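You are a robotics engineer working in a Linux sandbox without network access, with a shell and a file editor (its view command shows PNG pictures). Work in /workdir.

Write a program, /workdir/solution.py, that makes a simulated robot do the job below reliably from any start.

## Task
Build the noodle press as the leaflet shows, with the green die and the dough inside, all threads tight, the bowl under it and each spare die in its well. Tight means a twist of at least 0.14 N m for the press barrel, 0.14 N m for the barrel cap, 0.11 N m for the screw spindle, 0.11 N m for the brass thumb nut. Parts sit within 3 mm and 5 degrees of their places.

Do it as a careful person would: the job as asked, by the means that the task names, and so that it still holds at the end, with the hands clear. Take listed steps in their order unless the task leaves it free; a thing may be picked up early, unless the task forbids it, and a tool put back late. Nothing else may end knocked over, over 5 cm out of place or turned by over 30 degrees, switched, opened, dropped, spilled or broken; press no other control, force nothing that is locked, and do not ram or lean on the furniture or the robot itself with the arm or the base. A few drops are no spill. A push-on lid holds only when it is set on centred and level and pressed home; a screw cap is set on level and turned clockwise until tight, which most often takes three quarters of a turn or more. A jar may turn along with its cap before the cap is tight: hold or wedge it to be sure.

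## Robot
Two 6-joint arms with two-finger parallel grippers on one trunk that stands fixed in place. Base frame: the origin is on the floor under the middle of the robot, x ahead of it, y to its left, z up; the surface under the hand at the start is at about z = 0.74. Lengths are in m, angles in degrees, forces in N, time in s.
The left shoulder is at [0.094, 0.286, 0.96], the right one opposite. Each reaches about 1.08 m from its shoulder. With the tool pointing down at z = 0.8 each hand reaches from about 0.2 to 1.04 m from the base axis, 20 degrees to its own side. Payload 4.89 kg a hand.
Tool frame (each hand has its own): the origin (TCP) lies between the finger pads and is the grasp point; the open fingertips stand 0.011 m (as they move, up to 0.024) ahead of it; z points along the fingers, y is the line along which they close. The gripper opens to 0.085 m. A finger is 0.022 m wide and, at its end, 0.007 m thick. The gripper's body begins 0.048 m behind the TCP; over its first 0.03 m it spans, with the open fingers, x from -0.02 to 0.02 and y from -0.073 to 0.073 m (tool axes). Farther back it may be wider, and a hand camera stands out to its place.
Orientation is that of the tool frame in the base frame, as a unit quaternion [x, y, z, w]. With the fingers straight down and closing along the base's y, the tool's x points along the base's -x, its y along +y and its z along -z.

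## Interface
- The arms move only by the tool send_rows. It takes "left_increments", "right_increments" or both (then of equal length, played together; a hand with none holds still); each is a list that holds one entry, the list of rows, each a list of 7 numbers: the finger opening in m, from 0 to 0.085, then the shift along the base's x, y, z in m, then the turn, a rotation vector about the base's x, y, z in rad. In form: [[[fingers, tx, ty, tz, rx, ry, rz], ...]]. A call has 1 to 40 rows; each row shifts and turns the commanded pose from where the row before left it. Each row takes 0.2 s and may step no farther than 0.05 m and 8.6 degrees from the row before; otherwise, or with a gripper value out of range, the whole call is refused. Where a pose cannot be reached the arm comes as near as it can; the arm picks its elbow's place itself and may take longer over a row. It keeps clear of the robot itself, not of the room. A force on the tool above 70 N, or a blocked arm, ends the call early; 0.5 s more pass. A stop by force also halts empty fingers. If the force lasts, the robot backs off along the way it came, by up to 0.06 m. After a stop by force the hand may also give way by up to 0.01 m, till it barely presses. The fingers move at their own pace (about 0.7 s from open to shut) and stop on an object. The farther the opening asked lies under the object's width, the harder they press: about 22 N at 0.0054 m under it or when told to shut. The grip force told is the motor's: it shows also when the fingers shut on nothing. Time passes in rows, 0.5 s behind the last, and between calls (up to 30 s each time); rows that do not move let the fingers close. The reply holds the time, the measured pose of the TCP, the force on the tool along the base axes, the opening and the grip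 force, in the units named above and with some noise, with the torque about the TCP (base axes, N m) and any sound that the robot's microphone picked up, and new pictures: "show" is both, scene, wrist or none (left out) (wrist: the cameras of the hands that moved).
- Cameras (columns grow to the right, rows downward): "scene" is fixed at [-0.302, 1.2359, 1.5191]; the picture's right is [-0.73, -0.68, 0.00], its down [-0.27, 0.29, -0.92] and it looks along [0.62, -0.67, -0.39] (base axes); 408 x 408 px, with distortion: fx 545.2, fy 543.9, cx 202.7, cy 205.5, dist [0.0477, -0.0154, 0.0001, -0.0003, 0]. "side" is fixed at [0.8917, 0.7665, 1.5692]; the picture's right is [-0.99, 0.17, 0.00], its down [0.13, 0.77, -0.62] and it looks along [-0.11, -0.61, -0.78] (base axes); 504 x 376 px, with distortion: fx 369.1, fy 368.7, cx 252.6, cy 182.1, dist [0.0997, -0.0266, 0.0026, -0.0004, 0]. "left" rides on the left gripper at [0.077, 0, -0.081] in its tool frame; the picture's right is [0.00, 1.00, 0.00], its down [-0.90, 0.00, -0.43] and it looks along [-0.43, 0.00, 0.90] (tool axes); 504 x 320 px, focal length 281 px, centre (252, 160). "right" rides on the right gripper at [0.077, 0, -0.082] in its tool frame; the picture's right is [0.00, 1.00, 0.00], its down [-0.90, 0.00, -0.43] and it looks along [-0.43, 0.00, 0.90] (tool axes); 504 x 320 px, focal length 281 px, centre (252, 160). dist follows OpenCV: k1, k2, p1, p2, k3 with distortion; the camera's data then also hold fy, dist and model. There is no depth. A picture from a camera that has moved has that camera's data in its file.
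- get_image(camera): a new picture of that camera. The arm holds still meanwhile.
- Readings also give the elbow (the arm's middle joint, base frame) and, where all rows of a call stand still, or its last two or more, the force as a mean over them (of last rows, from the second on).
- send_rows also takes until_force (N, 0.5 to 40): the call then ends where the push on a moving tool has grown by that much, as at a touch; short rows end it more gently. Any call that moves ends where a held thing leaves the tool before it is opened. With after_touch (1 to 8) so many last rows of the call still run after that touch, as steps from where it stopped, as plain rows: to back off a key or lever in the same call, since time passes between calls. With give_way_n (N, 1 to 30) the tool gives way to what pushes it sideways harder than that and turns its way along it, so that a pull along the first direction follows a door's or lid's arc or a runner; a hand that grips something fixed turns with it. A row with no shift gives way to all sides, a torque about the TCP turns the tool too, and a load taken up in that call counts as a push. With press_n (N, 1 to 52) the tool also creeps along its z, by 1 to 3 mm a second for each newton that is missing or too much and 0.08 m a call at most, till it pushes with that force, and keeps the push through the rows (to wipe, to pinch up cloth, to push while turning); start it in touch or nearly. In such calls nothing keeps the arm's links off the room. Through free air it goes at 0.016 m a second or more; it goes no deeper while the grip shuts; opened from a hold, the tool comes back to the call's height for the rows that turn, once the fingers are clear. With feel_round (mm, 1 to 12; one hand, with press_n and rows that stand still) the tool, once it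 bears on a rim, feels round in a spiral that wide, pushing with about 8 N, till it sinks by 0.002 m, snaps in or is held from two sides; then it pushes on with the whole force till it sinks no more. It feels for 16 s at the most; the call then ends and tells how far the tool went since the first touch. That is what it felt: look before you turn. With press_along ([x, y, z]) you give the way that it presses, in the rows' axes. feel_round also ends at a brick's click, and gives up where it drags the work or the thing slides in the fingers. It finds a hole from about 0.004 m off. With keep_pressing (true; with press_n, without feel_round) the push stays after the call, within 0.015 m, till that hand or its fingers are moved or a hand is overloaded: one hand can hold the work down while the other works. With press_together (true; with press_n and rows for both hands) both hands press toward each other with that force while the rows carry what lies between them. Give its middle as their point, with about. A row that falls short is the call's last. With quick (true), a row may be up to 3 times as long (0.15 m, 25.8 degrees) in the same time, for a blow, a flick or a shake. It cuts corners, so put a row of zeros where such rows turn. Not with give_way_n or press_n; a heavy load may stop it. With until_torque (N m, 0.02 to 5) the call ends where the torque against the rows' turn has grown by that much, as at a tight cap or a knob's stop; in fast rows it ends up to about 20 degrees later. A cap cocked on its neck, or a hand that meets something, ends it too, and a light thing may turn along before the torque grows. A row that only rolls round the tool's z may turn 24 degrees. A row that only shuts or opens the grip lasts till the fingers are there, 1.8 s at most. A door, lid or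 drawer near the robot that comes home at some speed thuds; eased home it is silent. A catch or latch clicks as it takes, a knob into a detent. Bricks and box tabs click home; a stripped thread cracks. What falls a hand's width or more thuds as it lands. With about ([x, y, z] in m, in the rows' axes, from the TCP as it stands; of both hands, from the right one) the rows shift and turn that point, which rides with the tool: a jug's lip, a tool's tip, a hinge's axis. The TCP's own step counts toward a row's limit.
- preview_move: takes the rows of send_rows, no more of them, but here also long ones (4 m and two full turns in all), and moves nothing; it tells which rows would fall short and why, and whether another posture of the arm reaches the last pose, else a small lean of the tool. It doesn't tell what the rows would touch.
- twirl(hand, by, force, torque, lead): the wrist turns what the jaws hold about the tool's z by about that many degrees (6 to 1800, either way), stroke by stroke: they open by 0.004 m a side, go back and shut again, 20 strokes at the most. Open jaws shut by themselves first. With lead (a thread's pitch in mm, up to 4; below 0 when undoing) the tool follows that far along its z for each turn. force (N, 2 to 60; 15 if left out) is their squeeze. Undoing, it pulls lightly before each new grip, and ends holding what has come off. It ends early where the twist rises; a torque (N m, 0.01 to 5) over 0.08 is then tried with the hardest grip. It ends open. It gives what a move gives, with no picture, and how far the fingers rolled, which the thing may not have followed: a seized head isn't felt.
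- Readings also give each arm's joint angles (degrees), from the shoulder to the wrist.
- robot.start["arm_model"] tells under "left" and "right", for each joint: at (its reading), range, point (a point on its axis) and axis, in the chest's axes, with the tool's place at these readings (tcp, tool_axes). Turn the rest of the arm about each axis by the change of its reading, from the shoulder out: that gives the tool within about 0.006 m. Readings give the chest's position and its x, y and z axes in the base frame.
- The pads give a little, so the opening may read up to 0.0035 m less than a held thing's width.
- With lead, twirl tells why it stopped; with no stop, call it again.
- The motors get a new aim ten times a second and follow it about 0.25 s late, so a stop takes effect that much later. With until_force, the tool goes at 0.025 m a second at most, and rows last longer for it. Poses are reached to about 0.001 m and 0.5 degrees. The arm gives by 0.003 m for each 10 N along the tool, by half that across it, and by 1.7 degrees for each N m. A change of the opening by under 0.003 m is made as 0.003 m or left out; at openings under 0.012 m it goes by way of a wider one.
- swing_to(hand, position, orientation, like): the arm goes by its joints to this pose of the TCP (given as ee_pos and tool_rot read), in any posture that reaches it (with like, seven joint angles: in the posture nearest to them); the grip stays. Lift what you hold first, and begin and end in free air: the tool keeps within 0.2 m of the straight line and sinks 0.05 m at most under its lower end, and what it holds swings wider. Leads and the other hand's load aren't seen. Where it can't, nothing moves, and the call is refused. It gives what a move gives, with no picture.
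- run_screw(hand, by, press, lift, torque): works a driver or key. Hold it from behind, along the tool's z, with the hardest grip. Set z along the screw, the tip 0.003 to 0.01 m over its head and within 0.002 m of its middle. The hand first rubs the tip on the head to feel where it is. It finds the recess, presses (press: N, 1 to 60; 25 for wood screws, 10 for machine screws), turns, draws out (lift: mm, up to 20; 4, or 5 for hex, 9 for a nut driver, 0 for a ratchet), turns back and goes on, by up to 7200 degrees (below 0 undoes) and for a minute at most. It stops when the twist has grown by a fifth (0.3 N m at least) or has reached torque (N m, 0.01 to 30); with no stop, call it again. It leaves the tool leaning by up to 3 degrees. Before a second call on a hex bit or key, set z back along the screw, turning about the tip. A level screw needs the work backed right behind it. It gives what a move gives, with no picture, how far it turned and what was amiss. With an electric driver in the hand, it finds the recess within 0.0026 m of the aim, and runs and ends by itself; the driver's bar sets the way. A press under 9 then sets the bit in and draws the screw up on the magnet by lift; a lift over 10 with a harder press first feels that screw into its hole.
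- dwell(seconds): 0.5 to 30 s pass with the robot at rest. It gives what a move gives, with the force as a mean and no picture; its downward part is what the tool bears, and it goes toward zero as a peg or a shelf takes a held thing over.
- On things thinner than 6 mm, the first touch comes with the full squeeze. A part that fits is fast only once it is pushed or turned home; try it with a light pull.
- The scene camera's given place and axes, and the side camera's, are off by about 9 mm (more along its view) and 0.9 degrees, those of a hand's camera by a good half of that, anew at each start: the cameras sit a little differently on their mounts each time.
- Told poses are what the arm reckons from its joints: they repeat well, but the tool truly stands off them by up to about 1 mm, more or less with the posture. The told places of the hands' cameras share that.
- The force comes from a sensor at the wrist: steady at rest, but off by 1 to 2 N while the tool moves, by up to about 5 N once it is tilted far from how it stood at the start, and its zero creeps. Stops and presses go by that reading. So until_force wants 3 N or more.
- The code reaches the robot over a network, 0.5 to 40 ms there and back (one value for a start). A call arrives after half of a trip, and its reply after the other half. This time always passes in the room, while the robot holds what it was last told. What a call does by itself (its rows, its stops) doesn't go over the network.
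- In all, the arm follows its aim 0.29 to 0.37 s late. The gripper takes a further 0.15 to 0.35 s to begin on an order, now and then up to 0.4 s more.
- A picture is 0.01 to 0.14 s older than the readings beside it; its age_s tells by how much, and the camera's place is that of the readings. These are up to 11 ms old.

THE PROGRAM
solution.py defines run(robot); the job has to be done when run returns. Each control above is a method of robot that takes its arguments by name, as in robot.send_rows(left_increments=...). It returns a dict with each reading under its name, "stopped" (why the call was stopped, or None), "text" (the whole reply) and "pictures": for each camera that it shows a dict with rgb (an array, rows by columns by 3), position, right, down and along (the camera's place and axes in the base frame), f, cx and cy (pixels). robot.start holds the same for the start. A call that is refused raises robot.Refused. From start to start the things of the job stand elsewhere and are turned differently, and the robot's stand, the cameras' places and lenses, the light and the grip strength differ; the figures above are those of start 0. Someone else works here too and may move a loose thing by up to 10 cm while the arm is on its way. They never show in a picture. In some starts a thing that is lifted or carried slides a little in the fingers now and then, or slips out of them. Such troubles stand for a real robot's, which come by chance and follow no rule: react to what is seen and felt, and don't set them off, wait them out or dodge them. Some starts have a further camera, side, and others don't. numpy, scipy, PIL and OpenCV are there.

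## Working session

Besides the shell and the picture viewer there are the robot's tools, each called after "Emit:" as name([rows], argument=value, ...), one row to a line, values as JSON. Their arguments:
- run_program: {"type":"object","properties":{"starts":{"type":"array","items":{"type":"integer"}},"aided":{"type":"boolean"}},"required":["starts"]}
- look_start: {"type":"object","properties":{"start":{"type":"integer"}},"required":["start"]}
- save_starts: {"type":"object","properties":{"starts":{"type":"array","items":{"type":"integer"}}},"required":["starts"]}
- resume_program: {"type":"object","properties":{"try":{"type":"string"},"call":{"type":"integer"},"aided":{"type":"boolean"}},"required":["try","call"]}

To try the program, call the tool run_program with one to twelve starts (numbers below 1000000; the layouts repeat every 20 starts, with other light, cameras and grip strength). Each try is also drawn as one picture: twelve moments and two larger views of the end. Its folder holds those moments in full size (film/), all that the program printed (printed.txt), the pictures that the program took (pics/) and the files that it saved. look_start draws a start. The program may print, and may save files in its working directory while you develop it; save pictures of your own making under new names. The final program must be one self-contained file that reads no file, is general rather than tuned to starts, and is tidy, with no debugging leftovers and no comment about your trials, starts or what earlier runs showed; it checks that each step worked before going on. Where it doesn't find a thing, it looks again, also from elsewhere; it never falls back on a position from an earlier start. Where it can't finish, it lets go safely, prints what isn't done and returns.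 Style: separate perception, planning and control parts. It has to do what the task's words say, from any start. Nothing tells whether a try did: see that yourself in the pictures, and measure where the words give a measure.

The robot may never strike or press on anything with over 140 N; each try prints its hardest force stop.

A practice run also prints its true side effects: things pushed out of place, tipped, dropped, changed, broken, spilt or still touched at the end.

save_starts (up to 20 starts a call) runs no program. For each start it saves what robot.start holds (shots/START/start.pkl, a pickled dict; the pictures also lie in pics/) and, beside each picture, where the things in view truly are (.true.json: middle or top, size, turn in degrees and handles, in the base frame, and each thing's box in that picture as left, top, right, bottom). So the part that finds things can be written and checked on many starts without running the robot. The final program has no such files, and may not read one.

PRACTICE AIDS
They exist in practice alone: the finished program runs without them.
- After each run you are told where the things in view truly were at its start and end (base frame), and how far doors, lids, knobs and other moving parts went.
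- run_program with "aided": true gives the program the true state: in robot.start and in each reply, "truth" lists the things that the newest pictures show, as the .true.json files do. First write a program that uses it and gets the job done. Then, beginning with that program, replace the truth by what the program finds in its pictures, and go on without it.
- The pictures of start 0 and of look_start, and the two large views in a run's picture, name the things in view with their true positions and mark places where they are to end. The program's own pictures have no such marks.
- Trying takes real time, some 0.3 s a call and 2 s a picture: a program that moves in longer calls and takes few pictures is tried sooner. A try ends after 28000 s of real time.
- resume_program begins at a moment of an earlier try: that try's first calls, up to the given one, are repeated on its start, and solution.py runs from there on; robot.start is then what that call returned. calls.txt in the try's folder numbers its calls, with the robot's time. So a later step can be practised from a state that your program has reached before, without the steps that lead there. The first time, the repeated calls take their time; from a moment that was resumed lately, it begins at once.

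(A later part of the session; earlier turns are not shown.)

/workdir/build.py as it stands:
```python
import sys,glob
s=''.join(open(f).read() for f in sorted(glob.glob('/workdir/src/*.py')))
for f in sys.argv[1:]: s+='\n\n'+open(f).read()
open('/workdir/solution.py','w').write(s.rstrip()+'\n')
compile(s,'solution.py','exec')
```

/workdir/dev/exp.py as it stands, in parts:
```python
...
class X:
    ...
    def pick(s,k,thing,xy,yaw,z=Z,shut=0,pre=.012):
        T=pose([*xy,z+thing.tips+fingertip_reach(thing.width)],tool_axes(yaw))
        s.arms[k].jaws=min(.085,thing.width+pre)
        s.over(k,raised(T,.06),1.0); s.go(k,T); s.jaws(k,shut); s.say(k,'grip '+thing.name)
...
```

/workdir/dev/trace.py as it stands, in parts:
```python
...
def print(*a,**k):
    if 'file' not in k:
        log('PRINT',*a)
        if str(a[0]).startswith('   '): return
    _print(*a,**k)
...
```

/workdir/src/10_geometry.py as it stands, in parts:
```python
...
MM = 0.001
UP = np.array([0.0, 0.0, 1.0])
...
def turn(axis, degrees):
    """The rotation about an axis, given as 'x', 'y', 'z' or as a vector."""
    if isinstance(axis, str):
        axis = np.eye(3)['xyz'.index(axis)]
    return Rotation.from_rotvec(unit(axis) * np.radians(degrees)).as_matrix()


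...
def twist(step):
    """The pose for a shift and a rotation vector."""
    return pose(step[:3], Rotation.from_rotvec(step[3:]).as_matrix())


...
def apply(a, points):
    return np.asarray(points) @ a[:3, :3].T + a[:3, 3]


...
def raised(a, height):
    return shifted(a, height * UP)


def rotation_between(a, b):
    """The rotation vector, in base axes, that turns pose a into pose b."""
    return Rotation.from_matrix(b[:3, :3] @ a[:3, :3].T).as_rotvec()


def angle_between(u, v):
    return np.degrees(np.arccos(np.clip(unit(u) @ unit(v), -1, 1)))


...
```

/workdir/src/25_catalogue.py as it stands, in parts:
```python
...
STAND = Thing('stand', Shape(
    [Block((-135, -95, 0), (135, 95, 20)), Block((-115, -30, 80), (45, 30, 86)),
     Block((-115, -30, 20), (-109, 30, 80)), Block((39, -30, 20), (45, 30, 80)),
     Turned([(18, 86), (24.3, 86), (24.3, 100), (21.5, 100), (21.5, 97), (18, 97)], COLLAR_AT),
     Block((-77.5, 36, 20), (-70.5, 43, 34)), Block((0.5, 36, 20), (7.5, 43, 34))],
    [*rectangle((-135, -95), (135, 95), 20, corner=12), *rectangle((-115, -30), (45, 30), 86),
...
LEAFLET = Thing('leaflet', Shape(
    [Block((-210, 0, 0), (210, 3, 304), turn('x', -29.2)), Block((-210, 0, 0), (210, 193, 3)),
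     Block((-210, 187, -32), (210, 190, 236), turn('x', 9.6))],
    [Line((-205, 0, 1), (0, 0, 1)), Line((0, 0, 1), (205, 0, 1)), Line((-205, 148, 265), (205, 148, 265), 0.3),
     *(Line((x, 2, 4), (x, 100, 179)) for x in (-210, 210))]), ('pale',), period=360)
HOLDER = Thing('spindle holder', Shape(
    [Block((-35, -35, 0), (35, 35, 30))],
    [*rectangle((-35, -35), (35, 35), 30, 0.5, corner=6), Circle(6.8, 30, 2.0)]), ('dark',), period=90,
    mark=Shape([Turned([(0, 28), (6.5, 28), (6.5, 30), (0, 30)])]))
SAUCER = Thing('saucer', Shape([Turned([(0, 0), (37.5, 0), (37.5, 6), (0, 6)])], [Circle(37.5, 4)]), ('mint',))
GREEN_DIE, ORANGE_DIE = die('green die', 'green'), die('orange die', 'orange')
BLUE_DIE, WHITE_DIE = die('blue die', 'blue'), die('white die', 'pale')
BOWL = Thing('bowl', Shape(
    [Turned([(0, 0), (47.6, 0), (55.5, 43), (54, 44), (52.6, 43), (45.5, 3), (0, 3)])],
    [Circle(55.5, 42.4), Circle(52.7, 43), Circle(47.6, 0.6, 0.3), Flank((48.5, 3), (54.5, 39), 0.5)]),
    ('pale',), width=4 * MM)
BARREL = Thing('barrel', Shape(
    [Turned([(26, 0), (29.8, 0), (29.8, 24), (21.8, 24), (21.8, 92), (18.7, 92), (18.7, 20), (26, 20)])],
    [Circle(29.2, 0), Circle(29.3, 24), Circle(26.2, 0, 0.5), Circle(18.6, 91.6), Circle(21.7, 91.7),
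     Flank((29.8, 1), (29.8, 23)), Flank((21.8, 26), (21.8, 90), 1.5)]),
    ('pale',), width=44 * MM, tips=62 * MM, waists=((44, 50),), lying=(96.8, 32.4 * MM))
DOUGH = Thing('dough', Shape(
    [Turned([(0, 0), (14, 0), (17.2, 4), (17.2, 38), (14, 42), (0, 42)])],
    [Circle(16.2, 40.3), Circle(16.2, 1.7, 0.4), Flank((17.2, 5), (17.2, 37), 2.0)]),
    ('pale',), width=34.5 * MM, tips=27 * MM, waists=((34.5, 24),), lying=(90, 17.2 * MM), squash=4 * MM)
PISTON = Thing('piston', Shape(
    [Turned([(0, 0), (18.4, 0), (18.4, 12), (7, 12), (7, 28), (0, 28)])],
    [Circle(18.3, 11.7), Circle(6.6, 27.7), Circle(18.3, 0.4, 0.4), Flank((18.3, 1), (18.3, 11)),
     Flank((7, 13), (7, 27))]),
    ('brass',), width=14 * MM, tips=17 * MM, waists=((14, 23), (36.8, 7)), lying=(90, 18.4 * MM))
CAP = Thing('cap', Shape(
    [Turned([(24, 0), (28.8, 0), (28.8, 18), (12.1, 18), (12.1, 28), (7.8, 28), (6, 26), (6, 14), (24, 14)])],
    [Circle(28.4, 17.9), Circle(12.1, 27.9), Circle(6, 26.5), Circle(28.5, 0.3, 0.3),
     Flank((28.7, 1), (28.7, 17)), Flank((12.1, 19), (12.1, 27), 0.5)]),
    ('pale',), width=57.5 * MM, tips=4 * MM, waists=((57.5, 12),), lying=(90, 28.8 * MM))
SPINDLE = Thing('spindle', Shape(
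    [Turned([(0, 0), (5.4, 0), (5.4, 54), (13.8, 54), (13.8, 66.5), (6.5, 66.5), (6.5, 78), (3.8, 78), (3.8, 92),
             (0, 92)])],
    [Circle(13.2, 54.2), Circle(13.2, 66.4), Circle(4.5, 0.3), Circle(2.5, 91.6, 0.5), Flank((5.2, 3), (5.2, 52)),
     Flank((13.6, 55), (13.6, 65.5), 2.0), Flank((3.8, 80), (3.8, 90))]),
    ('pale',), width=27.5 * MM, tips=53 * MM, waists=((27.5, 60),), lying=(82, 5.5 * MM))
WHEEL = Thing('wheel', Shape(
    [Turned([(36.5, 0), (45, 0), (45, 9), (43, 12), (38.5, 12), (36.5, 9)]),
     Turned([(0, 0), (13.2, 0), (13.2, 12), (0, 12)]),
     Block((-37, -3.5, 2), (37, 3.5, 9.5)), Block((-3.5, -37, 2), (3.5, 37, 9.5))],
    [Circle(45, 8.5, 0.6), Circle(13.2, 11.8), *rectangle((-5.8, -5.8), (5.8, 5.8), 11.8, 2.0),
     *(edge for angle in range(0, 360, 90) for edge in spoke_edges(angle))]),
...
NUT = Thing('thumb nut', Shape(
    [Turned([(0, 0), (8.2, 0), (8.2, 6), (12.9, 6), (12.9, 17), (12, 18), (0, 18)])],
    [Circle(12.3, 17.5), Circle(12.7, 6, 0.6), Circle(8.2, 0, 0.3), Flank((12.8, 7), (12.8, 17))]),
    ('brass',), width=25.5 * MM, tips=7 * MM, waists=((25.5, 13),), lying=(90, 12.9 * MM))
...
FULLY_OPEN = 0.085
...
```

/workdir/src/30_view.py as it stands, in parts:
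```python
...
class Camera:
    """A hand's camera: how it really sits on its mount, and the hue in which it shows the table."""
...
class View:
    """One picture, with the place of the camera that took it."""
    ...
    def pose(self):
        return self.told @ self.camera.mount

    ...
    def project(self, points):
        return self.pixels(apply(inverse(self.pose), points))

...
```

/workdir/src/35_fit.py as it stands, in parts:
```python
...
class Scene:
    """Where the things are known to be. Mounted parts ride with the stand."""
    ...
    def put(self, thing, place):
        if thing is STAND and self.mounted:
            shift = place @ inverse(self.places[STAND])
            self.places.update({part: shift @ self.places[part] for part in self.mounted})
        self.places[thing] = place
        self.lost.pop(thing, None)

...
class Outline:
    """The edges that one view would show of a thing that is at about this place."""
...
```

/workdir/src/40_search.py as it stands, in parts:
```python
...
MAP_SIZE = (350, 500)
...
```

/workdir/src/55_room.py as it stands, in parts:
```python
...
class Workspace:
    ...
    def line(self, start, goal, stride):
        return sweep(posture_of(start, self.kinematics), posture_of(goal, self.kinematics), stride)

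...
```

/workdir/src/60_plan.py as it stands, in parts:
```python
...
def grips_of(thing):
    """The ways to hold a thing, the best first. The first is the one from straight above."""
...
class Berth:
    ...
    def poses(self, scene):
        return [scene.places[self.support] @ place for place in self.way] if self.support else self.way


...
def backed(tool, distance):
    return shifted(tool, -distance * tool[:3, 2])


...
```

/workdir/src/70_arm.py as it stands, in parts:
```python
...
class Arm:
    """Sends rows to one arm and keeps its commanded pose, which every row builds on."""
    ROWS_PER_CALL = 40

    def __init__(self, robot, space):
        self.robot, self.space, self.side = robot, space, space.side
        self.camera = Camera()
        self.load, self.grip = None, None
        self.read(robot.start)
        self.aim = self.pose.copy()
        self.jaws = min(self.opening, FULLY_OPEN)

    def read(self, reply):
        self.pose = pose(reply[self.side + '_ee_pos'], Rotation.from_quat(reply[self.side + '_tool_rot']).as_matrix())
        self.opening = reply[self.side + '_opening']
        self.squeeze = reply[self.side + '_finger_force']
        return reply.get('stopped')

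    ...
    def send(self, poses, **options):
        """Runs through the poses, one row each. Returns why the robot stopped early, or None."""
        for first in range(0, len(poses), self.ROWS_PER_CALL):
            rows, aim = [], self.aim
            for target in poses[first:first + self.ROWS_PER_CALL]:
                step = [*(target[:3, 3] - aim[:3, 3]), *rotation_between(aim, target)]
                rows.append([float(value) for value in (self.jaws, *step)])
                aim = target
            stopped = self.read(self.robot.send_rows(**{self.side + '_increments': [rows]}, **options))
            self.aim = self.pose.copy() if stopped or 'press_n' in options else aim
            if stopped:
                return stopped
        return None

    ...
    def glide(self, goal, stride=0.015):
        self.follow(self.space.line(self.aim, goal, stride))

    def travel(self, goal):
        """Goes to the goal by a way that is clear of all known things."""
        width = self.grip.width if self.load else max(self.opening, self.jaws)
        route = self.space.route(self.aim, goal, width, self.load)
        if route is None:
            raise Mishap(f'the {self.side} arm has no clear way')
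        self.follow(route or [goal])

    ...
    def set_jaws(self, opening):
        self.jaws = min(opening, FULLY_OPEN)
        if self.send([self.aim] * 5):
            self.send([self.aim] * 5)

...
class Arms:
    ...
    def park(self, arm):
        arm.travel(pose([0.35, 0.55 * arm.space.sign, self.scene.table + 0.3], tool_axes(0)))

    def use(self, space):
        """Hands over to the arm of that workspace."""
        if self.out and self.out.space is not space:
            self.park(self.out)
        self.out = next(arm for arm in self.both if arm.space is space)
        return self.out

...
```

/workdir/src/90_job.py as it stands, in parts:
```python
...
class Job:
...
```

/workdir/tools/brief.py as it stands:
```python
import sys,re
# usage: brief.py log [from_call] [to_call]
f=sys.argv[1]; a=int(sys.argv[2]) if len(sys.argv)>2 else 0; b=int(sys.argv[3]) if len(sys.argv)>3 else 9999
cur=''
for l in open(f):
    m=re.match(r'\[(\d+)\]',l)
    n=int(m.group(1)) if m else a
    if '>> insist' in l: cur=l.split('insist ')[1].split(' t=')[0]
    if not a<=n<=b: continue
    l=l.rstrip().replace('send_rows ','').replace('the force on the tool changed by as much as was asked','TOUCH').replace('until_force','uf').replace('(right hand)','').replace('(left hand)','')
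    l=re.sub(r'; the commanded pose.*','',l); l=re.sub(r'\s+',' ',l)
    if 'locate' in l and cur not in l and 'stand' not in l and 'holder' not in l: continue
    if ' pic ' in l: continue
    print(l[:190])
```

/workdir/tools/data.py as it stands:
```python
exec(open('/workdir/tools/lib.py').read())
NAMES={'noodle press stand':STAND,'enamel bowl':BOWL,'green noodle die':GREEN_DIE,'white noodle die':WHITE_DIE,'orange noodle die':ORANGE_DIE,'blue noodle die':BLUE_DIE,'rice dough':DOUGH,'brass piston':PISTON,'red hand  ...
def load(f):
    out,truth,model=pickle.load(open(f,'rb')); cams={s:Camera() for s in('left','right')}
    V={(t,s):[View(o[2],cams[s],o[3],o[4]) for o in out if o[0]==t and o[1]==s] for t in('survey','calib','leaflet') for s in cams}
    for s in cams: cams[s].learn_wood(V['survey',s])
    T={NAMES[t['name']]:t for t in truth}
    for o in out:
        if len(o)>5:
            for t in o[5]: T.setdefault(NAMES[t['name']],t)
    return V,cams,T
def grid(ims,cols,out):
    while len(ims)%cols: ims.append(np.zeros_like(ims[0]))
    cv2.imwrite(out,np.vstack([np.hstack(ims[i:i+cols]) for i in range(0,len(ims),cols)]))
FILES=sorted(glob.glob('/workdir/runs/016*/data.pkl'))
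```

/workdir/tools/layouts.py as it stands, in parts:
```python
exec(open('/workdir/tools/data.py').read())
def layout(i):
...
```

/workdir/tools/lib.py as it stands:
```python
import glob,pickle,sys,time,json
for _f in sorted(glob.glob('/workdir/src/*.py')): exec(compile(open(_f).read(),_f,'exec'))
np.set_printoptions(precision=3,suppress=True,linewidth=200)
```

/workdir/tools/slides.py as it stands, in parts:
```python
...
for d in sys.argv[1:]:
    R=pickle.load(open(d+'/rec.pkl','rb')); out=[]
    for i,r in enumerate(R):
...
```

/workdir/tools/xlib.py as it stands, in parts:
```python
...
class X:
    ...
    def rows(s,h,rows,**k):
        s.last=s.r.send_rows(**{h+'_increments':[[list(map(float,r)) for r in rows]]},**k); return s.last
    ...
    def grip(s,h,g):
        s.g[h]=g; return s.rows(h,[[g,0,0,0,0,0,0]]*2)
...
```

```bash
cd /workdir && cat > tools/rec.py <<'E'
exec(open('/workdir/tools/data.py').read())
import os
THINGS={t.name:t for t in NAMES.values()}
def records(d):
    R=pickle.load(open(d+'/rec.pkl','rb'))
    files=[f for f in sorted(glob.glob(d+'/pics/*.png'),key=lambda f:int(os.path.basename(f).split('_')[0])) if not os.path.basename(f).startswith('000')]
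    for r,f in zip(R,files): r['file']=f
    return R
def view_of(r):
    cam=Camera(); cam.mount=r['mount']; cam.wood=r['wood']; cam.calibrated=True
    rgb=cv2.imread(r['file'])[...,::-1]; t=r['told']
    return View(dict(rgb=rgb,right=t[:3,0],down=t[:3,1],along=t[:3,2],position=t[:3,3],f=r['f'],cx=r['c'][0]+.5,cy=r['c'][1]+.5),cam,r['tool'],r['opening'])
def scene_of(r):
    s=Scene(.74); s.places={THINGS[n]:p for n,p in r['places'].items()}; s.mounted=[THINGS[n] for n in r['mounted']]; return s
def draw(r,items=(),box=None,scale=2,view=None,label=''):
    v=view or view_of(r); im=cv2.resize(cv2.imread(r['file']),None,fx=scale,fy=scale,interpolation=cv2.INTER_CUBIC); s=scene_of(r)
    for thing,place,col in items:
        o=Outline(v,thing,place,s)
        for p in v.project(apply(place,o.points)): cv2.circle(im,tuple(np.round((p+.5)*scale-.5).astype(int).tolist()),1,col,-1)
    if box: im=im[box[1]*scale:box[3]*scale,box[0]*scale:box[2]*scale].copy()
    cv2.putText(im,f"{r['call']} {label}",(4,14),0,.5,(0,0,255),1)
    return im
def at(R,call): return next(r for r in R if r['call']==call)
E
cat > /tmp/a.py <<'E'
exec(open('/workdir/tools/rec.py').read())
R=records('runs/020_start124')
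ims=[draw(at(R,c),box=(150,60,354,300)) for c in (187,191,199,202,206,217,226,234)]
grid(ims,4,'view/a.png')
E
python3 /tmp/a.py
```

```text
(no output)
```

View /workdir/view/a.png

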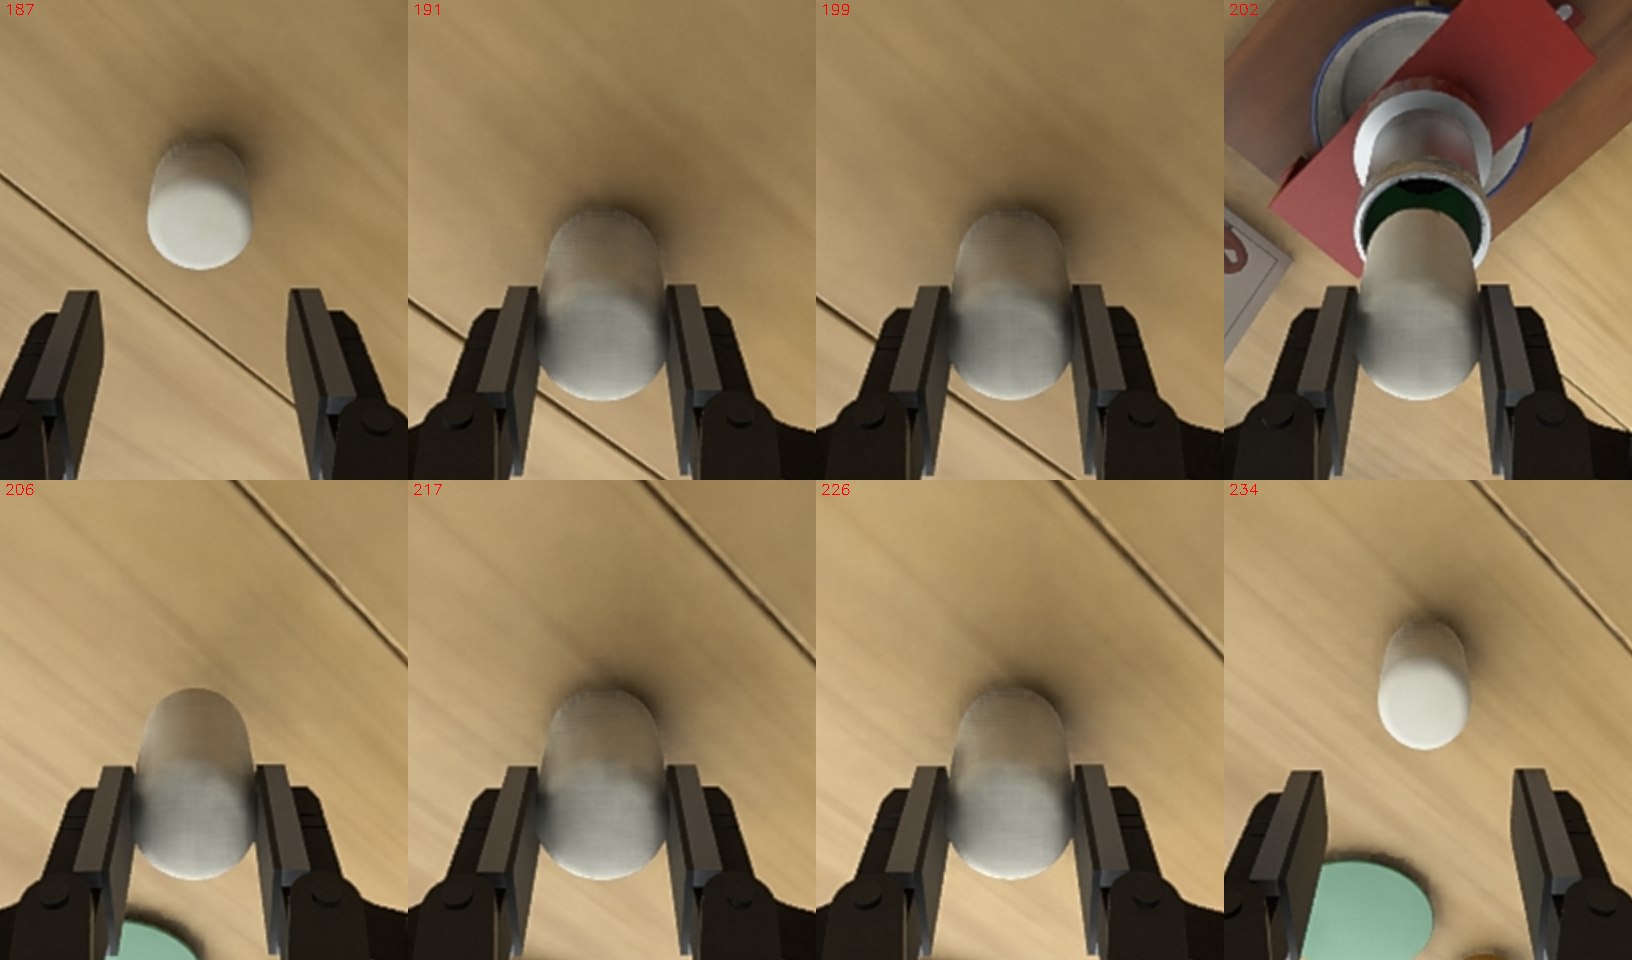

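```bash
cd /workdir && for d in 020_start120 020_start124 020_start125 020_start129 017_start110 018_start110 019_start110; do echo == $d; awk '/insist dough/{f=1} f' runs/$d/log.txt | grep -E "send_rows (left|right) \{\} 5 .* open (2[0-9]|3[0-9])\." | sed -E 's/send_rows (left|right) \{\} 5 //; s/stopped in row.*left the tool.*/LEFT/' | sed -E 's/\[ ?[0-9.]+ +-?[0-9.]+ +([0-9.]+) ?\] F \[[^]]*\]/z\1/' | tr '\n' ';' | cut -c1-1200; echo; done; grep -n "broken" runs/*/printed.txt | head; cat runs/019_start110/printed.txt | head -40
```

```text
== 020_start120
[266] z51.4 open 31.2 2.4 ;[272] z265.8 open 31.2 2.2 ;[289] z50.5 open 31.2 2.0 LEFT;[290] z50.5 open 30.8 2.2 ;[308] z50.4 open 30.8 1.6 LEFT;[309] z50.4 open 30.8 1.7 ;[315] z264.7 open 30.8 1.8 ;[327] z51. open 31.2 1.9 ;

== 020_start124
[190] z50.8 open 30.8 1.9 ;[198] z51.5 open 29.7 3.2 ;[216] z51.2 open 31.3 1.5 ;[224] z51.1 open 30.4 0.1 LEFT;[225] z51.2 open 30.4 0.1 ;[258] z50.3 open 30.4 0.1 ;

== 020_start125
[189] z36.6 open 34.1 0.0 LEFT;[190] z36.7 open 30.7 0.8 ;[205] z50.2 open 30.7 1.1 ;[211] z265.1 open 30.7 1.1 ;[225] z51.3 open 29.5 2.4 ;[229] z90.5 open 29.5 1.8 ;[251] z50.1 open 30.7 0.7 ;[271] z98.6 open 30.7 0.7 ;[284] z50.1 open 30.7 0.1 ;[290] z265.1 open 30.7 0.8 ;

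== 020_start129
[179] z50.6 open 31.5 2.4 ;[198] z37.7 open 31.5 1.9 ;[206] z37.2 open 31.1 2.7 ;[214] z37.8 open 34.3 0.0 LEFT;[215] z37.9 open 31.1 1.6 ;[223] z37.5 open 30.8 1.6 ;[231] z37.8 open 31.1 0.9 ;[239] z37.6 open 30.8 1.4 ;

== 017_start110
[204] z50.6 open 32.8 0.1 LEFT;[205] z50.6 open 38.7 0.1 ;[206] z50.1 open 32.5 0.2 LEFT;[207] z50.2 open 38.5 0.1 ;[208] z50.2 open 32.0 0.8 ;[209] z50.3 open 38.7 0.1 ;[210] z50.5 open 31.2 1.4 ;[211] z50.5 open 38.7 0.0 ;[212] z50.6 open 31.7 0.6 ;[213] z50.6 open 38.5 0.0 ;[214] z50.1 open 31.2 1.5 ;[215] z50.2 open 39.3 0.1 ;[222] z49.9 open 33.5 1.1 ;[223] z50. open 38.5 0.0 ;[224] z50. open 32.8 1.2 ;[225] z50. open 38.7 0.1 ;[226] z50.1 open 32.0 0.8 ;[227] z50.1 open 39.3 0.0 ;[228] z50.3 open 30.7 1.0 ;[229] z50.3 open 38.7 0.0 ;[230] z50.4 open 31.7 1.4 ;[231] z50.1 open 38.5 0.1 ;[232] z50.3 open 31.2 1.2 ;[233] z50.3 open 38.7 0.1 ;[240] z50.1 open 33.3 0.8 ;[241] z50.1 open 38.5 0.1 ;[242] z50.2 open 32.8 1.3 ;[243] z50.2 open 38.7 0.1 ;[244] z50.2 open 32.5 1.1 ;[245] z50.2 open 38.0 0.0 ;[246] z50.4 open 31.7 1.0 ;[247] z50.4 open 38.7 0.1 ;[248] z50.6 open 31.2 0.8 ;[249] z50.6 open 38.0 0.1 ;[250] z51. open 30.7 1.5 ;[251] z49.8 open 38.7 0.0 ;[258] z50.6 open 33.3 1.4 ;[259] z50.6 open 38.5 0.1 ;[260] z50.6 open 32.8 1.4 ;[261] z50.1 open 38.7 0.0 ;[262] z50.2 open 32.5 1.0 ;[263] z50.2 open 38.0 0.0 ;[264] z50.3 open 31.7 1.3 ;[265] z50.3 open 38.5 0.1 ;[266] z5

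== 018_start110

== 019_start110

33:32.8/0.0! 33:33.3/1.0 33:33.3/0.6 33:33.3/0.9
30:30.4/0.3! 30:30.7/0.8 30:30.7/1.3 30:30.7/0.4
27:28.3/0.4! 27:28.1/0.6 27:28.1/0.9 27:28.1/0.5
24:33.3/0.1! 24:24.7/2.3 24:24.7/2.5 24:24.7/2.2
21:22.4/6.3 21:22.4/6.7 21:22.4/6.9 21:22.4/5.4
21:22.4/5.9
21:22.4/6.2
46:46.0/0.0
46:46.0/0.1awk: fatal: cannot open file `runs/018_start110/log.txt' for reading: No such file or directory
awk: fatal: cannot open file `runs/019_start110/log.txt' for reading: No such file or directory
```

```bash
cd /workdir && python3 tools/brief.py runs/020_start125/log.txt 186 240 | cut -c1-150; grep -n -i "dough" dev/e*.py | head -20
```

```text
[186] locate dough sup 0.60 seen 1.00 moved [0.4 0.4 0. ] 0.0° err[0.3 0.8 0. ] tilt 0/0
[187] left {} 6 [916.5 61.3 65.5] F [ 0.1 -0.1 0.5] open 46.8 0.0
[188] left {'uf': 5.0} 10 [923.3 64.9 37.1] F [ 0.2 -0.2 0.7] open 46.8 0.0
[189] left {} 5 [923.2 64.9 36.6] F [ 0.1 -0.2 0.6] open 34.1 0.0 stopped in row 5 : the held thing left the tool
[190] left {} 5 [923.2 64.8 36.7] F [ 0.1 -0.3 0.5] open 30.7 0.8
[191] locate dough sup 0.47 seen 0.22 moved [ 2.9 1.7 -2.4] 8.2° err[ 3.3 2.3 -2.4] tilt 8/0
[192] left {} 6 [923.1 65. 56.7] F [ 0.2 -0.1 -0.7] open 30.7 0.6
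[192] >> put_down t=598
[192] >> hover_over t=598
[193] left {} 34 [556.2 158.4 62. ] F [-0.1 -0.4 -0.1] open 30.7 0.4
[194] locate dough sup 0.56 seen 0.22 moved [ 2.4 1.4 -2.1] 8.2° err[ 2.8 1.7 -1.8] tilt 8/0
[194] outline_gap 0.29
[195] left {} 2 [556.3 158.4 62.2] F [ 0.2 0. -0.1] open 30.4 0.6
[196] left {'uf': 3.0} 19 [556.6 158.8 37. ] F [ 0.2 -0.2 0.4] open 30.4 0.9
[196] >> let_go t=613
[197] left {} 5 [556.6 158.8 37. ] F [ 0.2 -0.3 0.7] open 46.5 0.0
[198] left {} 7 [543.1 150.8 95. ] F [ 0.4 -0.5 0.1] open 46.5 0.1
[198] >> take dough t=617
[199] left {} 18 [559.5 160.5 110.7] F [-0.2 0.1 0.8] open 46.5 0.1
[200] locate dough sup 0.60 seen 1.00 moved [ 4.7 -0.8 -0. ] 0.0° err[ 5.5 -0.1 -0. ] tilt 0/0
[201] left {} 12 [564.1 160.1 110.4] F [ 0.5 -0.5 0.7] open 46.5 0.0
[202] locate dough sup 0.59 seen 1.00 moved [-0.4 0.2 -0. ] 0.0° err[ 5.1 0. -0. ] tilt 0/0
[203] left {} 6 [563.7 159.5 80.7] F [ 0.4 -0.3 0.6] open 46.5 0.2
[204] left {'uf': 5.0} 10 [563.1 160.2 50.1] F [ 0.3 -0.2 0.2] open 46.5 0.0
[205] left {} 5 [563.2 160.2 50.2] F [-0.1 -0.2 0.8] open 30.7 1.1
[206] locate dough sup 0.46 seen 0.50 moved [ 1.7 -0.2 -8.3] 4.1° err[ 5.7 -1.1 -8.3] tilt 4/0
[207] left {} 6 [563.7 159.9 70.5] F [ 0. -0.3 -0.9] open 30.7 0.7
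[207] >> hover_over t=632
[208] left {} 22 [760.2 124.9 245. ] F [ 0.5 -0.1 -0.1] open 30.7 1.3
[209] locate stand sup 0.75 seen 0.63 moved [0. 0.2 0. ] 0.0° err[0.4 0.5 0.1] tilt 0/0
[209] locate dough sup 0.48 seen 0.53 moved [-7.8 2.1 2.5] 8.9° err[-3.9 0.8 2.3] tilt 9/0
[209] outline_gap 4.62
[209] PRINT dough: the dough cannot be brought in as it is held
[209] >> recover t=639
[210] locate dough sup 0.48 seen 0.51 moved [ 0.9 -0.3 -8. ] 4.5° err[-4. 0.5 2.7] tilt 10/0
[211] left {} 5 [760.1 125. 265.1] F [ 0.2 -0.1 -0.5] open 30.7 1.1
[211] >> put_down t=642
[211] >> hover_over t=642
[212] left {} 19 [566.9 159. 65.6] F [ 0.3 -0.6 0.1] open 30.7 1.1
[213] locate dough sup 0.35 seen 0.54 moved [ 4.7 -1.4 -8.8] 14.9° err[-1.1 -0. 1.9] tilt 15/5
[213] PRINT dough: the dough is not where it was in the fingers
[213] >> recover t=648
[214] locate dough sup 0.36 seen 0.50 moved [ 4.8 -1.4 -8.1] 15.7° err[ 0.1 -0. 2.6] tilt 15/5
[215] left {} 5 [566.5 159.1 65.4] F [ 0.3 -0.3 0.4] open 45.6 0.1
[216] left {} 9 [562.3 160.3 125.3] F [ 0.2 -0.1 0. ] open 45.6 0.0
[216] >> take dough t=652
[216] >> find dough t=652
[217] left {} 12 [593.5 153.4 254.4] F [-0.5 0. -0.6] open 45.6 0.0
[218] search dough score 0.75 [569. 161.3 740. ] err[ 0. 1.3 -0. ] tilt 0/0
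[219] left {} 12 [569.6 162.2 110.7] F [-0.2 -0.1 0.6] open 45.6 0.0
[220] locate dough sup 0.58 seen 1.00 moved [ 5.4 -1.8 -0. ] 0.0° err[ 5.5 -0.5 -0. ] tilt 0/0
[221] left {} 12 [574.7 160.4 111.2] F [ 0.2 -0.2 0.5] open 45.6 0.2
[222] locate dough sup 0.58 seen 1.00 moved [-2.8 0.7 -0. ] 0.0° err[ 2.7 0.1 -0. ] tilt 0/0
[223] left {} 6 [572.4 161. 80.9] F [ 0.6 -0.2 0.2] open 45.6 0.1
[224] left {'uf': 5.0} 10 [572.2 161.4 51.1] F [ 0.5 -0.3 0.6] open 45.6 0.0
[225] left {} 5 [572.2 161.4 51.3] F [ 0.7 -0.2 1.6] open 29.5 2.4
[226] locate dough sup 0.42 seen 0.43 moved [ 6.1 -1.6 -9.1] 1.2° err[ 9. -2.1 -9.1] tilt 1/0
[227] left {} 6 [572. 161.1 70.8] F [ 0.2 -0.4 -0.6] open 29.5 1.7 stopped in row 6 : the held thing left the tool
[227] PRINT dough: the left arm fell short: stopped in row 6 : the held thing left the tool
[227] >> recover t=671
[228] locate dough sup 0.42 seen 0.45 moved [ 5.6 -1.2 -9.3] 9.5° err[ 8.2 -1.9 -8.8] tilt 9/0
[229] left {} 5 [571.6 161.2 90.5] F [ 0.2 -0.4 -0.5] open 29.5 1.8
[229] >> put_down t=674
[229] >> hover_over t=674
[230] left {} 21 [559.9 160.1 76.2] F [0.2 0.1 0.4] open 29.5 1.4
[231] locate dough sup 0.37 seen 0.46 moved [ 5.8 -1.6 -9.7] 4.6° err[ 7.5 -2.6 -8.8] tilt 4/1
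[231] PRINT dough: the dough is not where it was in the fingers
[231] >> recover t=680
[232] locate dough sup 0.38 seen 0.44 moved [ 5.5 -1.6 -9.5] 4.9° err[ 7.3 -2.5 -8.6] tilt 5/1
[233] left {} 5 [559.9 160.1 76.3] F [ 0.2 -0.1 0.8] open 45.3 0.1
[234] left {} 9 [559.9 160.2 135.8] F [ 0.2 0. -0.3] open 45.3 0.2
[234] >> take dough t=684
[234] >> find dough t=684
[235] left {} 12 [592.4 152. 254.1] F [-0.4 0.1 -0.4] open 45.3 0.1
[236] search dough score 0.76 [558.4 161.7 740. ] err[ 0.4 1.7 -0. ] tilt 0/0
[237] left {} 12 [558.1 162.2 109.9] F [-0.1 -0.1 0.6] open 45.3 0.1
[238] locate dough sup 0.50 seen 1.00 moved [ 4.5 -1.7 -0. ] 0.0° err[ 4.9 0. -0. ] tilt 0/0
[238] >> find dough t=692
[239] left {} 12 [590.7 154.1 254.1] F [-0.2 0.2 -0.5] open 45.3 0.1
[240] search dough score 0.76 [558.4 161.4 740. ] err[ 0.4 1.4 -0. ] tilt 0/0
dev/e3.py:6:    x.over(L,pose([.64,.42,.93],tool_axes(0)),1.0); t=x.truth(L,'dough')
dev/e3.py:7:    x.pick(L,DOUGH,t['centre'][:2],-30,shut=.0335); h=DOUGH.tips+fingertip_reach(.034)
dev/e3.py:9:    x.over(L,pose(C+[0,0,.19+h],tool_axes(-30)),1.0); x.truth(L,'dough'); x.say(L,'carried')
dev/e3.py:11:    x.jaws(L,.045); x.text(a.reply); x.go(L,raised(a.aim,.05)); x.truth(L,'dough')
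dev/e3.py:16:    x.jaws(L,.02); x.text(a.reply); x.go(L,raised(a.aim,.05)); x.truth(L,'piston');x.truth(L,'dough')
```

```bash
cd /workdir && cat > /tmp/a.py <<'E'
exec(open('/workdir/tools/rec.py').read())
ims=[]
for s,cs in ((125,(186,200,220,238)),(124,(187,195)),(129,(176,)),(120,(263,))):
    R=records(f'runs/020_start{s}')
    for c in cs:
        r=at(R,c); v=view_of(r); t=pose(np.array(r['truth']['dough']['centre'])-[0,0,.021])
        p=v.project(t[:3,3]+[0,0,.021]).astype(int)
        ims.append(draw(r,[(DOUGH,t,(0,255,0))],box=(p[0]-45,p[1]-50,p[0]+45,p[1]+50),scale=4,view=v))
grid(ims,4,'view/a.png')
E
python3 /tmp/a.py
```

```text
(no output)
```

View /workdir/view/a.png

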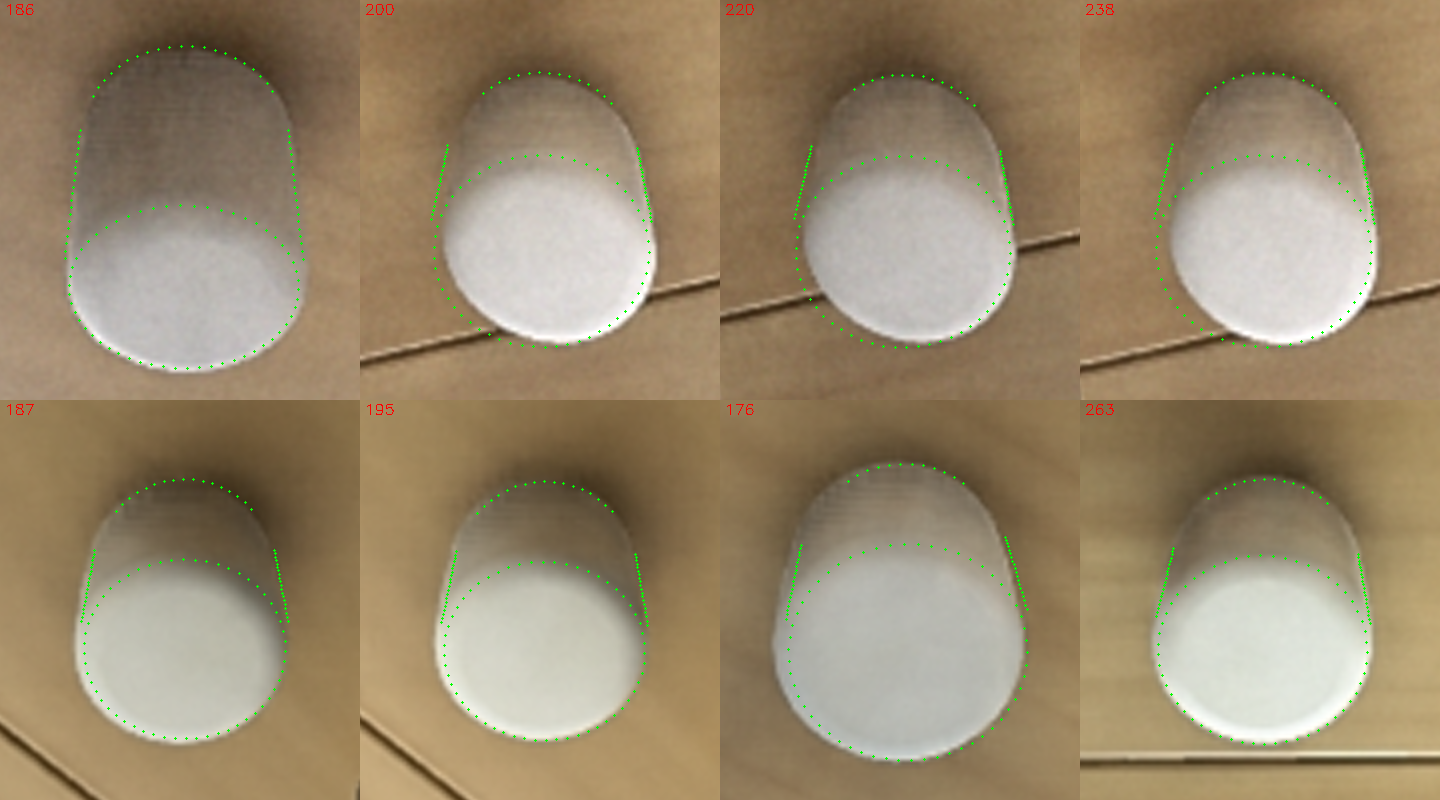

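```bash
cd /workdir && python3 - <<'E'
import pickle
for d in ('020_start120','020_start124','020_start125','020_start129','017_start110'):
    try: R=pickle.load(open(f'runs/{d}/rec.pkl','rb'))
    except Exception as e: print(d,e); continue
    last=None;out=[]
    for r in R:
        t=r['truth'].get('dough')
        if t and (t['size'],sorted(t))!=last: last=(t['size'],sorted(t)); out.append((r['call'],t['size'],[k for k in t if k not in('name','centre','size','yaw','tilt','foot_top_z')]))
    print(d,out)
E
cat > /tmp/a.py <<'E'
exec(open('/workdir/tools/rec.py').read())
ims=[]
for d in ('017_start110','020_start120','020_start129'):
    R=records(f'runs/{d}')
    c=[r for r in R if 'dough' in r['truth'] and not r['load'] and r['opening']>.04 and np.linalg.norm(np.array(r['truth']['dough']['centre'])-r['tool'][:3,3])<.11 and r['truth']['dough']['tilt']<5]
    print([r['call'] for r in c])
    for r in (c[0],c[len(c)//2],c[-2],c[-1]):
        v=view_of(r); t=pose(np.array(r['truth']['dough']['centre'])-[0,0,.021])
        p=v.project(t[:3,3]+[0,0,.021]).astype(int)
        ims.append(draw(r,[(DOUGH,t,(0,255,0))],box=(p[0]-45,p[1]-50,p[0]+45,p[1]+50),scale=3,view=v))
grid(ims,4,'view/a.png')
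E
python3 /tmp/a.py
```

```text
020_start120 [(5, [0.035, 0.034, 0.042], [])]
020_start124 [(5, [0.035, 0.034, 0.042], [])]
020_start125 [(5, [0.035, 0.034, 0.042], [])]
020_start129 [(5, [0.035, 0.034, 0.042], [])]
017_start110 [(5, [0.035, 0.034, 0.042], [])]
[201, 219, 237, 255, 273, 291, 309]
[235, 239, 263, 286, 305, 324]Traceback (most recent call last):
  File "/tmp/a.py", line 10, in <module>
    ims.append(draw(r,[(DOUGH,t,(0,255,0))],box=(p[0]-45,p[1]-50,p[0]+45,p[1]+50),scale=3,view=v))
               ~~~~^^^^^^^^^^^^^^^^^^^^^^^^^^^^^^^^^^^^^^^^^^^^^^^^^^^^^^^^^^^^^^^^^^^^^^^^^^^^^^
  File "<string>", line 21, in draw
cv2.error: OpenCV(4.12.0) :-1: error: (-5:Bad argument) in function 'putText'
> Overload resolution failed:
>  - Layout of the output array img is incompatible with cv::Mat
>  - Expected Ptr<cv::UMat> for argument 'img'
```

View /workdir/view/a.png

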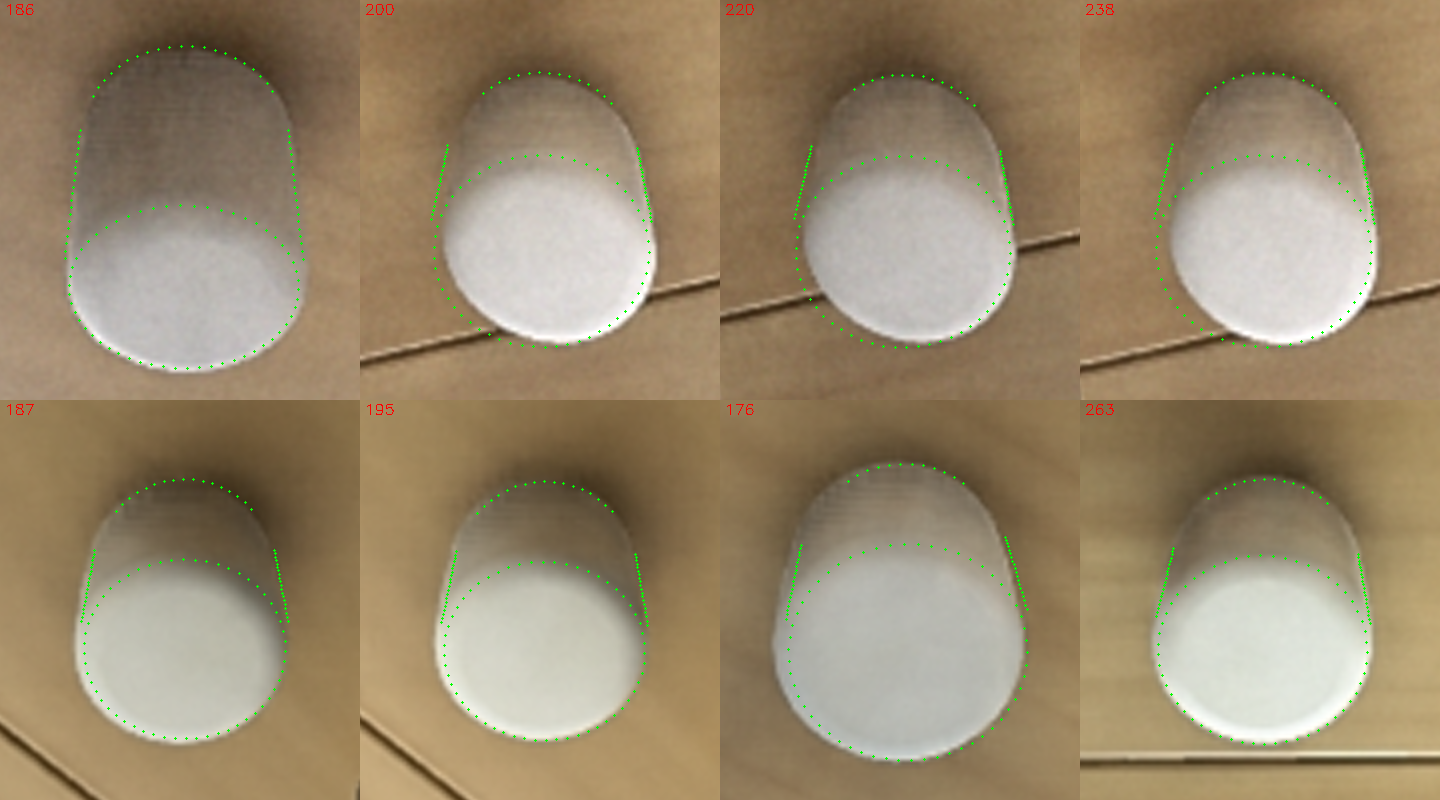

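```bash
cd /workdir && cat tools/layouts.py && python3 - <<'E'
import re
p='src/70_arm.py'; s=open(p).read()
old=s[s.index("            rows, aim = [], self.aim\n"):s.index("            stopped = self.read(self.robot.send_rows(")]
new='''            rows, aim = [], self.aim
            for target in poses[first:first + self.ROWS_PER_CALL]:
                step = np.round([*(target[:3, 3] - aim[:3, 3]), *rotation_between(aim, target)], self.ROW_DECIMALS)
                rows.append([round(self.jaws, self.ROW_DECIMALS), *step.tolist()])
                aim = pose(aim[:3, 3] + step[:3], twist(step)[:3, :3] @ aim[:3, :3])
'''
s=s.replace(old,new).replace("    ROWS_PER_CALL = 40\n","    ROWS_PER_CALL = 40\n    ROW_DECIMALS = 4        # the robot rounds a row's numbers to this\n")
s=s.replace("rows.append([round(self.jaws, self.ROW_DECIMALS), *step.tolist()])","rows.append([float(self.jaws), *step.tolist()])")
open(p,'w').write(s)
E
cat > dev/truthy.py <<'E'
NAMES={'noodle press stand':STAND,'enamel bowl':BOWL,'green noodle die':GREEN_DIE,'white noodle die':WHITE_DIE,'orange noodle die':ORANGE_DIE,'blue noodle die':BLUE_DIE,'rice dough':DOUGH,'brass piston':PISTON,'red hand wheel':WHEEL,'press barrel':BARREL,'barrel cap':CAP,'screw spindle':SPINDLE,'brass thumb nut':NUT,'green saucer':SAUCER,'spindle holder':HOLDER,'leaflet':LEAFLET}
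np.set_printoptions(precision=1,suppress=True,linewidth=200)
def true_place(thing,t):
    c=np.array(t['centre'])
    if thing is LEAFLET: R=turn('z',t['yaw']); return pose([*(c-R@[0,.0965,0])[:2],.74],R)
    R=turn('z',t['yaw'])@turn('y',t['tilt']); return pose(c-R@[0,0,thing.height/2],R)
def truth_of(reply): return {NAMES[t['name']]:t for t in reply.get('truth',[])}
def true_job(robot):
    job=Job(robot)
    for th,t in truth_of(robot.start).items(): job.scene.put(th,true_place(th,t))
    job.scene.top=np.ones(MAP_SIZE[::-1],np.uint8)
    return job
E
cat > dev/e11.py <<'E'
def run(robot):
    job=true_job(robot); sc=job.scene
    if DOUGH not in sc.places: print('no dough'); return
    for a in job.arms.both: a.set_jaws(FULLY_OPEN)
    picks=sorted(job.planner.picks(DOUGH,sc.places[DOUGH],grips_of(DOUGH)),key=lambda p:p.cost+p.grip.cost); pick=picks[0]
    for a in job.arms.both:
        if a.space is not pick.space: job.arms.park(a)
    arm=job.arms.use(pick.space)
    def T(): return truth_of(robot.get_image(camera=arm.side))[DOUGH]
    ask=ASK*MM; out=[]
    for k in range(8):
        tool=pick.tool(sc.places[DOUGH]); arm.jaws=.0455
        if k==0: arm.travel(backed(tool,.04))
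        arm.glide(tool,.01); arm.set_jaws(ask+3.4*MM); o1=arm.opening
        arm.jaws=ask; st=arm.send([arm.aim]*5)
        if st: arm.send([arm.aim]*3)
        o2,f2=arm.opening,arm.squeeze
        up=raised(tool,.1); st2=arm.send(arm.space.line(arm.aim,up,.03)+[up]); t=T()
        dz=(np.array(t['centre'])-arm.pose[:3,3]-(apply(sc.places[DOUGH],[0,0,.021])-tool[:3,3]))*1e3
        out.append(f"{o1*1e3:.1f}>{o2*1e3:.1f}/{f2}{'!' if st else ''}{'L' if st2 else ''} {arm.squeeze} dz{dz[2]:.0f}")
        if dz[2]<-20: break
        arm.send(arm.space.line(arm.aim,tool,.02)+[tool]); arm.set_jaws(.0455); arm.glide(backed(tool,.04))
        sc.places[DOUGH]=pose([*T()['centre'][:2],.74])
    print('lean',round(angle_between(tool[:3,2],-UP)),' | '.join(out))
ASK=32.5
E
python3 build.py dev/truthy.py dev/e11.py
```

```text
exec(open('/workdir/tools/data.py').read())
def layout(i):
    T={}
    for f in glob.glob(f'/workdir/shots/{i}/pics/*.true.json'):
        d=json.load(open(f)); d=d if isinstance(d,list) else d.get('things',d)
        for t in d: T.setdefault(NAMES[t['name']],t)
    scene=Scene(.74)
    for th,t in T.items():
        c=np.array(t['centre'])
        if th is LEAFLET: P=pose([*c[:2],.74],turn('z',t['yaw']))@pose([0,-.0965,0])
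        elif th in(BARREL,SPINDLE):
            R=turn('z',t['yaw'])@turn('y',t['tilt']); P=pose(c-R[:,2]*th.height/2,R)
        else: P=pose([*c[:2],.74],turn('z',t['yaw']))
        scene.places[th]=P
    return scene,T
MODEL=pickle.load(open('/workdir/shots/10/start.pkl','rb'))['arm_model']
KIN={k:Kinematics(MODEL[k],np.array([0,0,.96])) for k in('left','right')}
if __name__=='__main__' and len(sys.argv)>1 and sys.argv[1]=='show':
    for i in range(20):
        sc,T=layout(i); c=sc.on_stand(COLLAR_AT,0)[:3,3]; f=sc.on_stand((-35,-108),0)[:3,3]
        print(i,len(T),'stand',sc.places[STAND][:2,3],round(T[STAND]['yaw']),'collar',[round(float(np.linalg.norm((c-k.base)[:2])),3) for k in KIN.values()],'front',[round(float(np.linalg.norm((f-k.base)[:2])),3) for k in KIN.values()],'missing',[t.name for t in NAMES.values() if t not in T])
    print({k:v for k,v in T[BARREL].items()})
```

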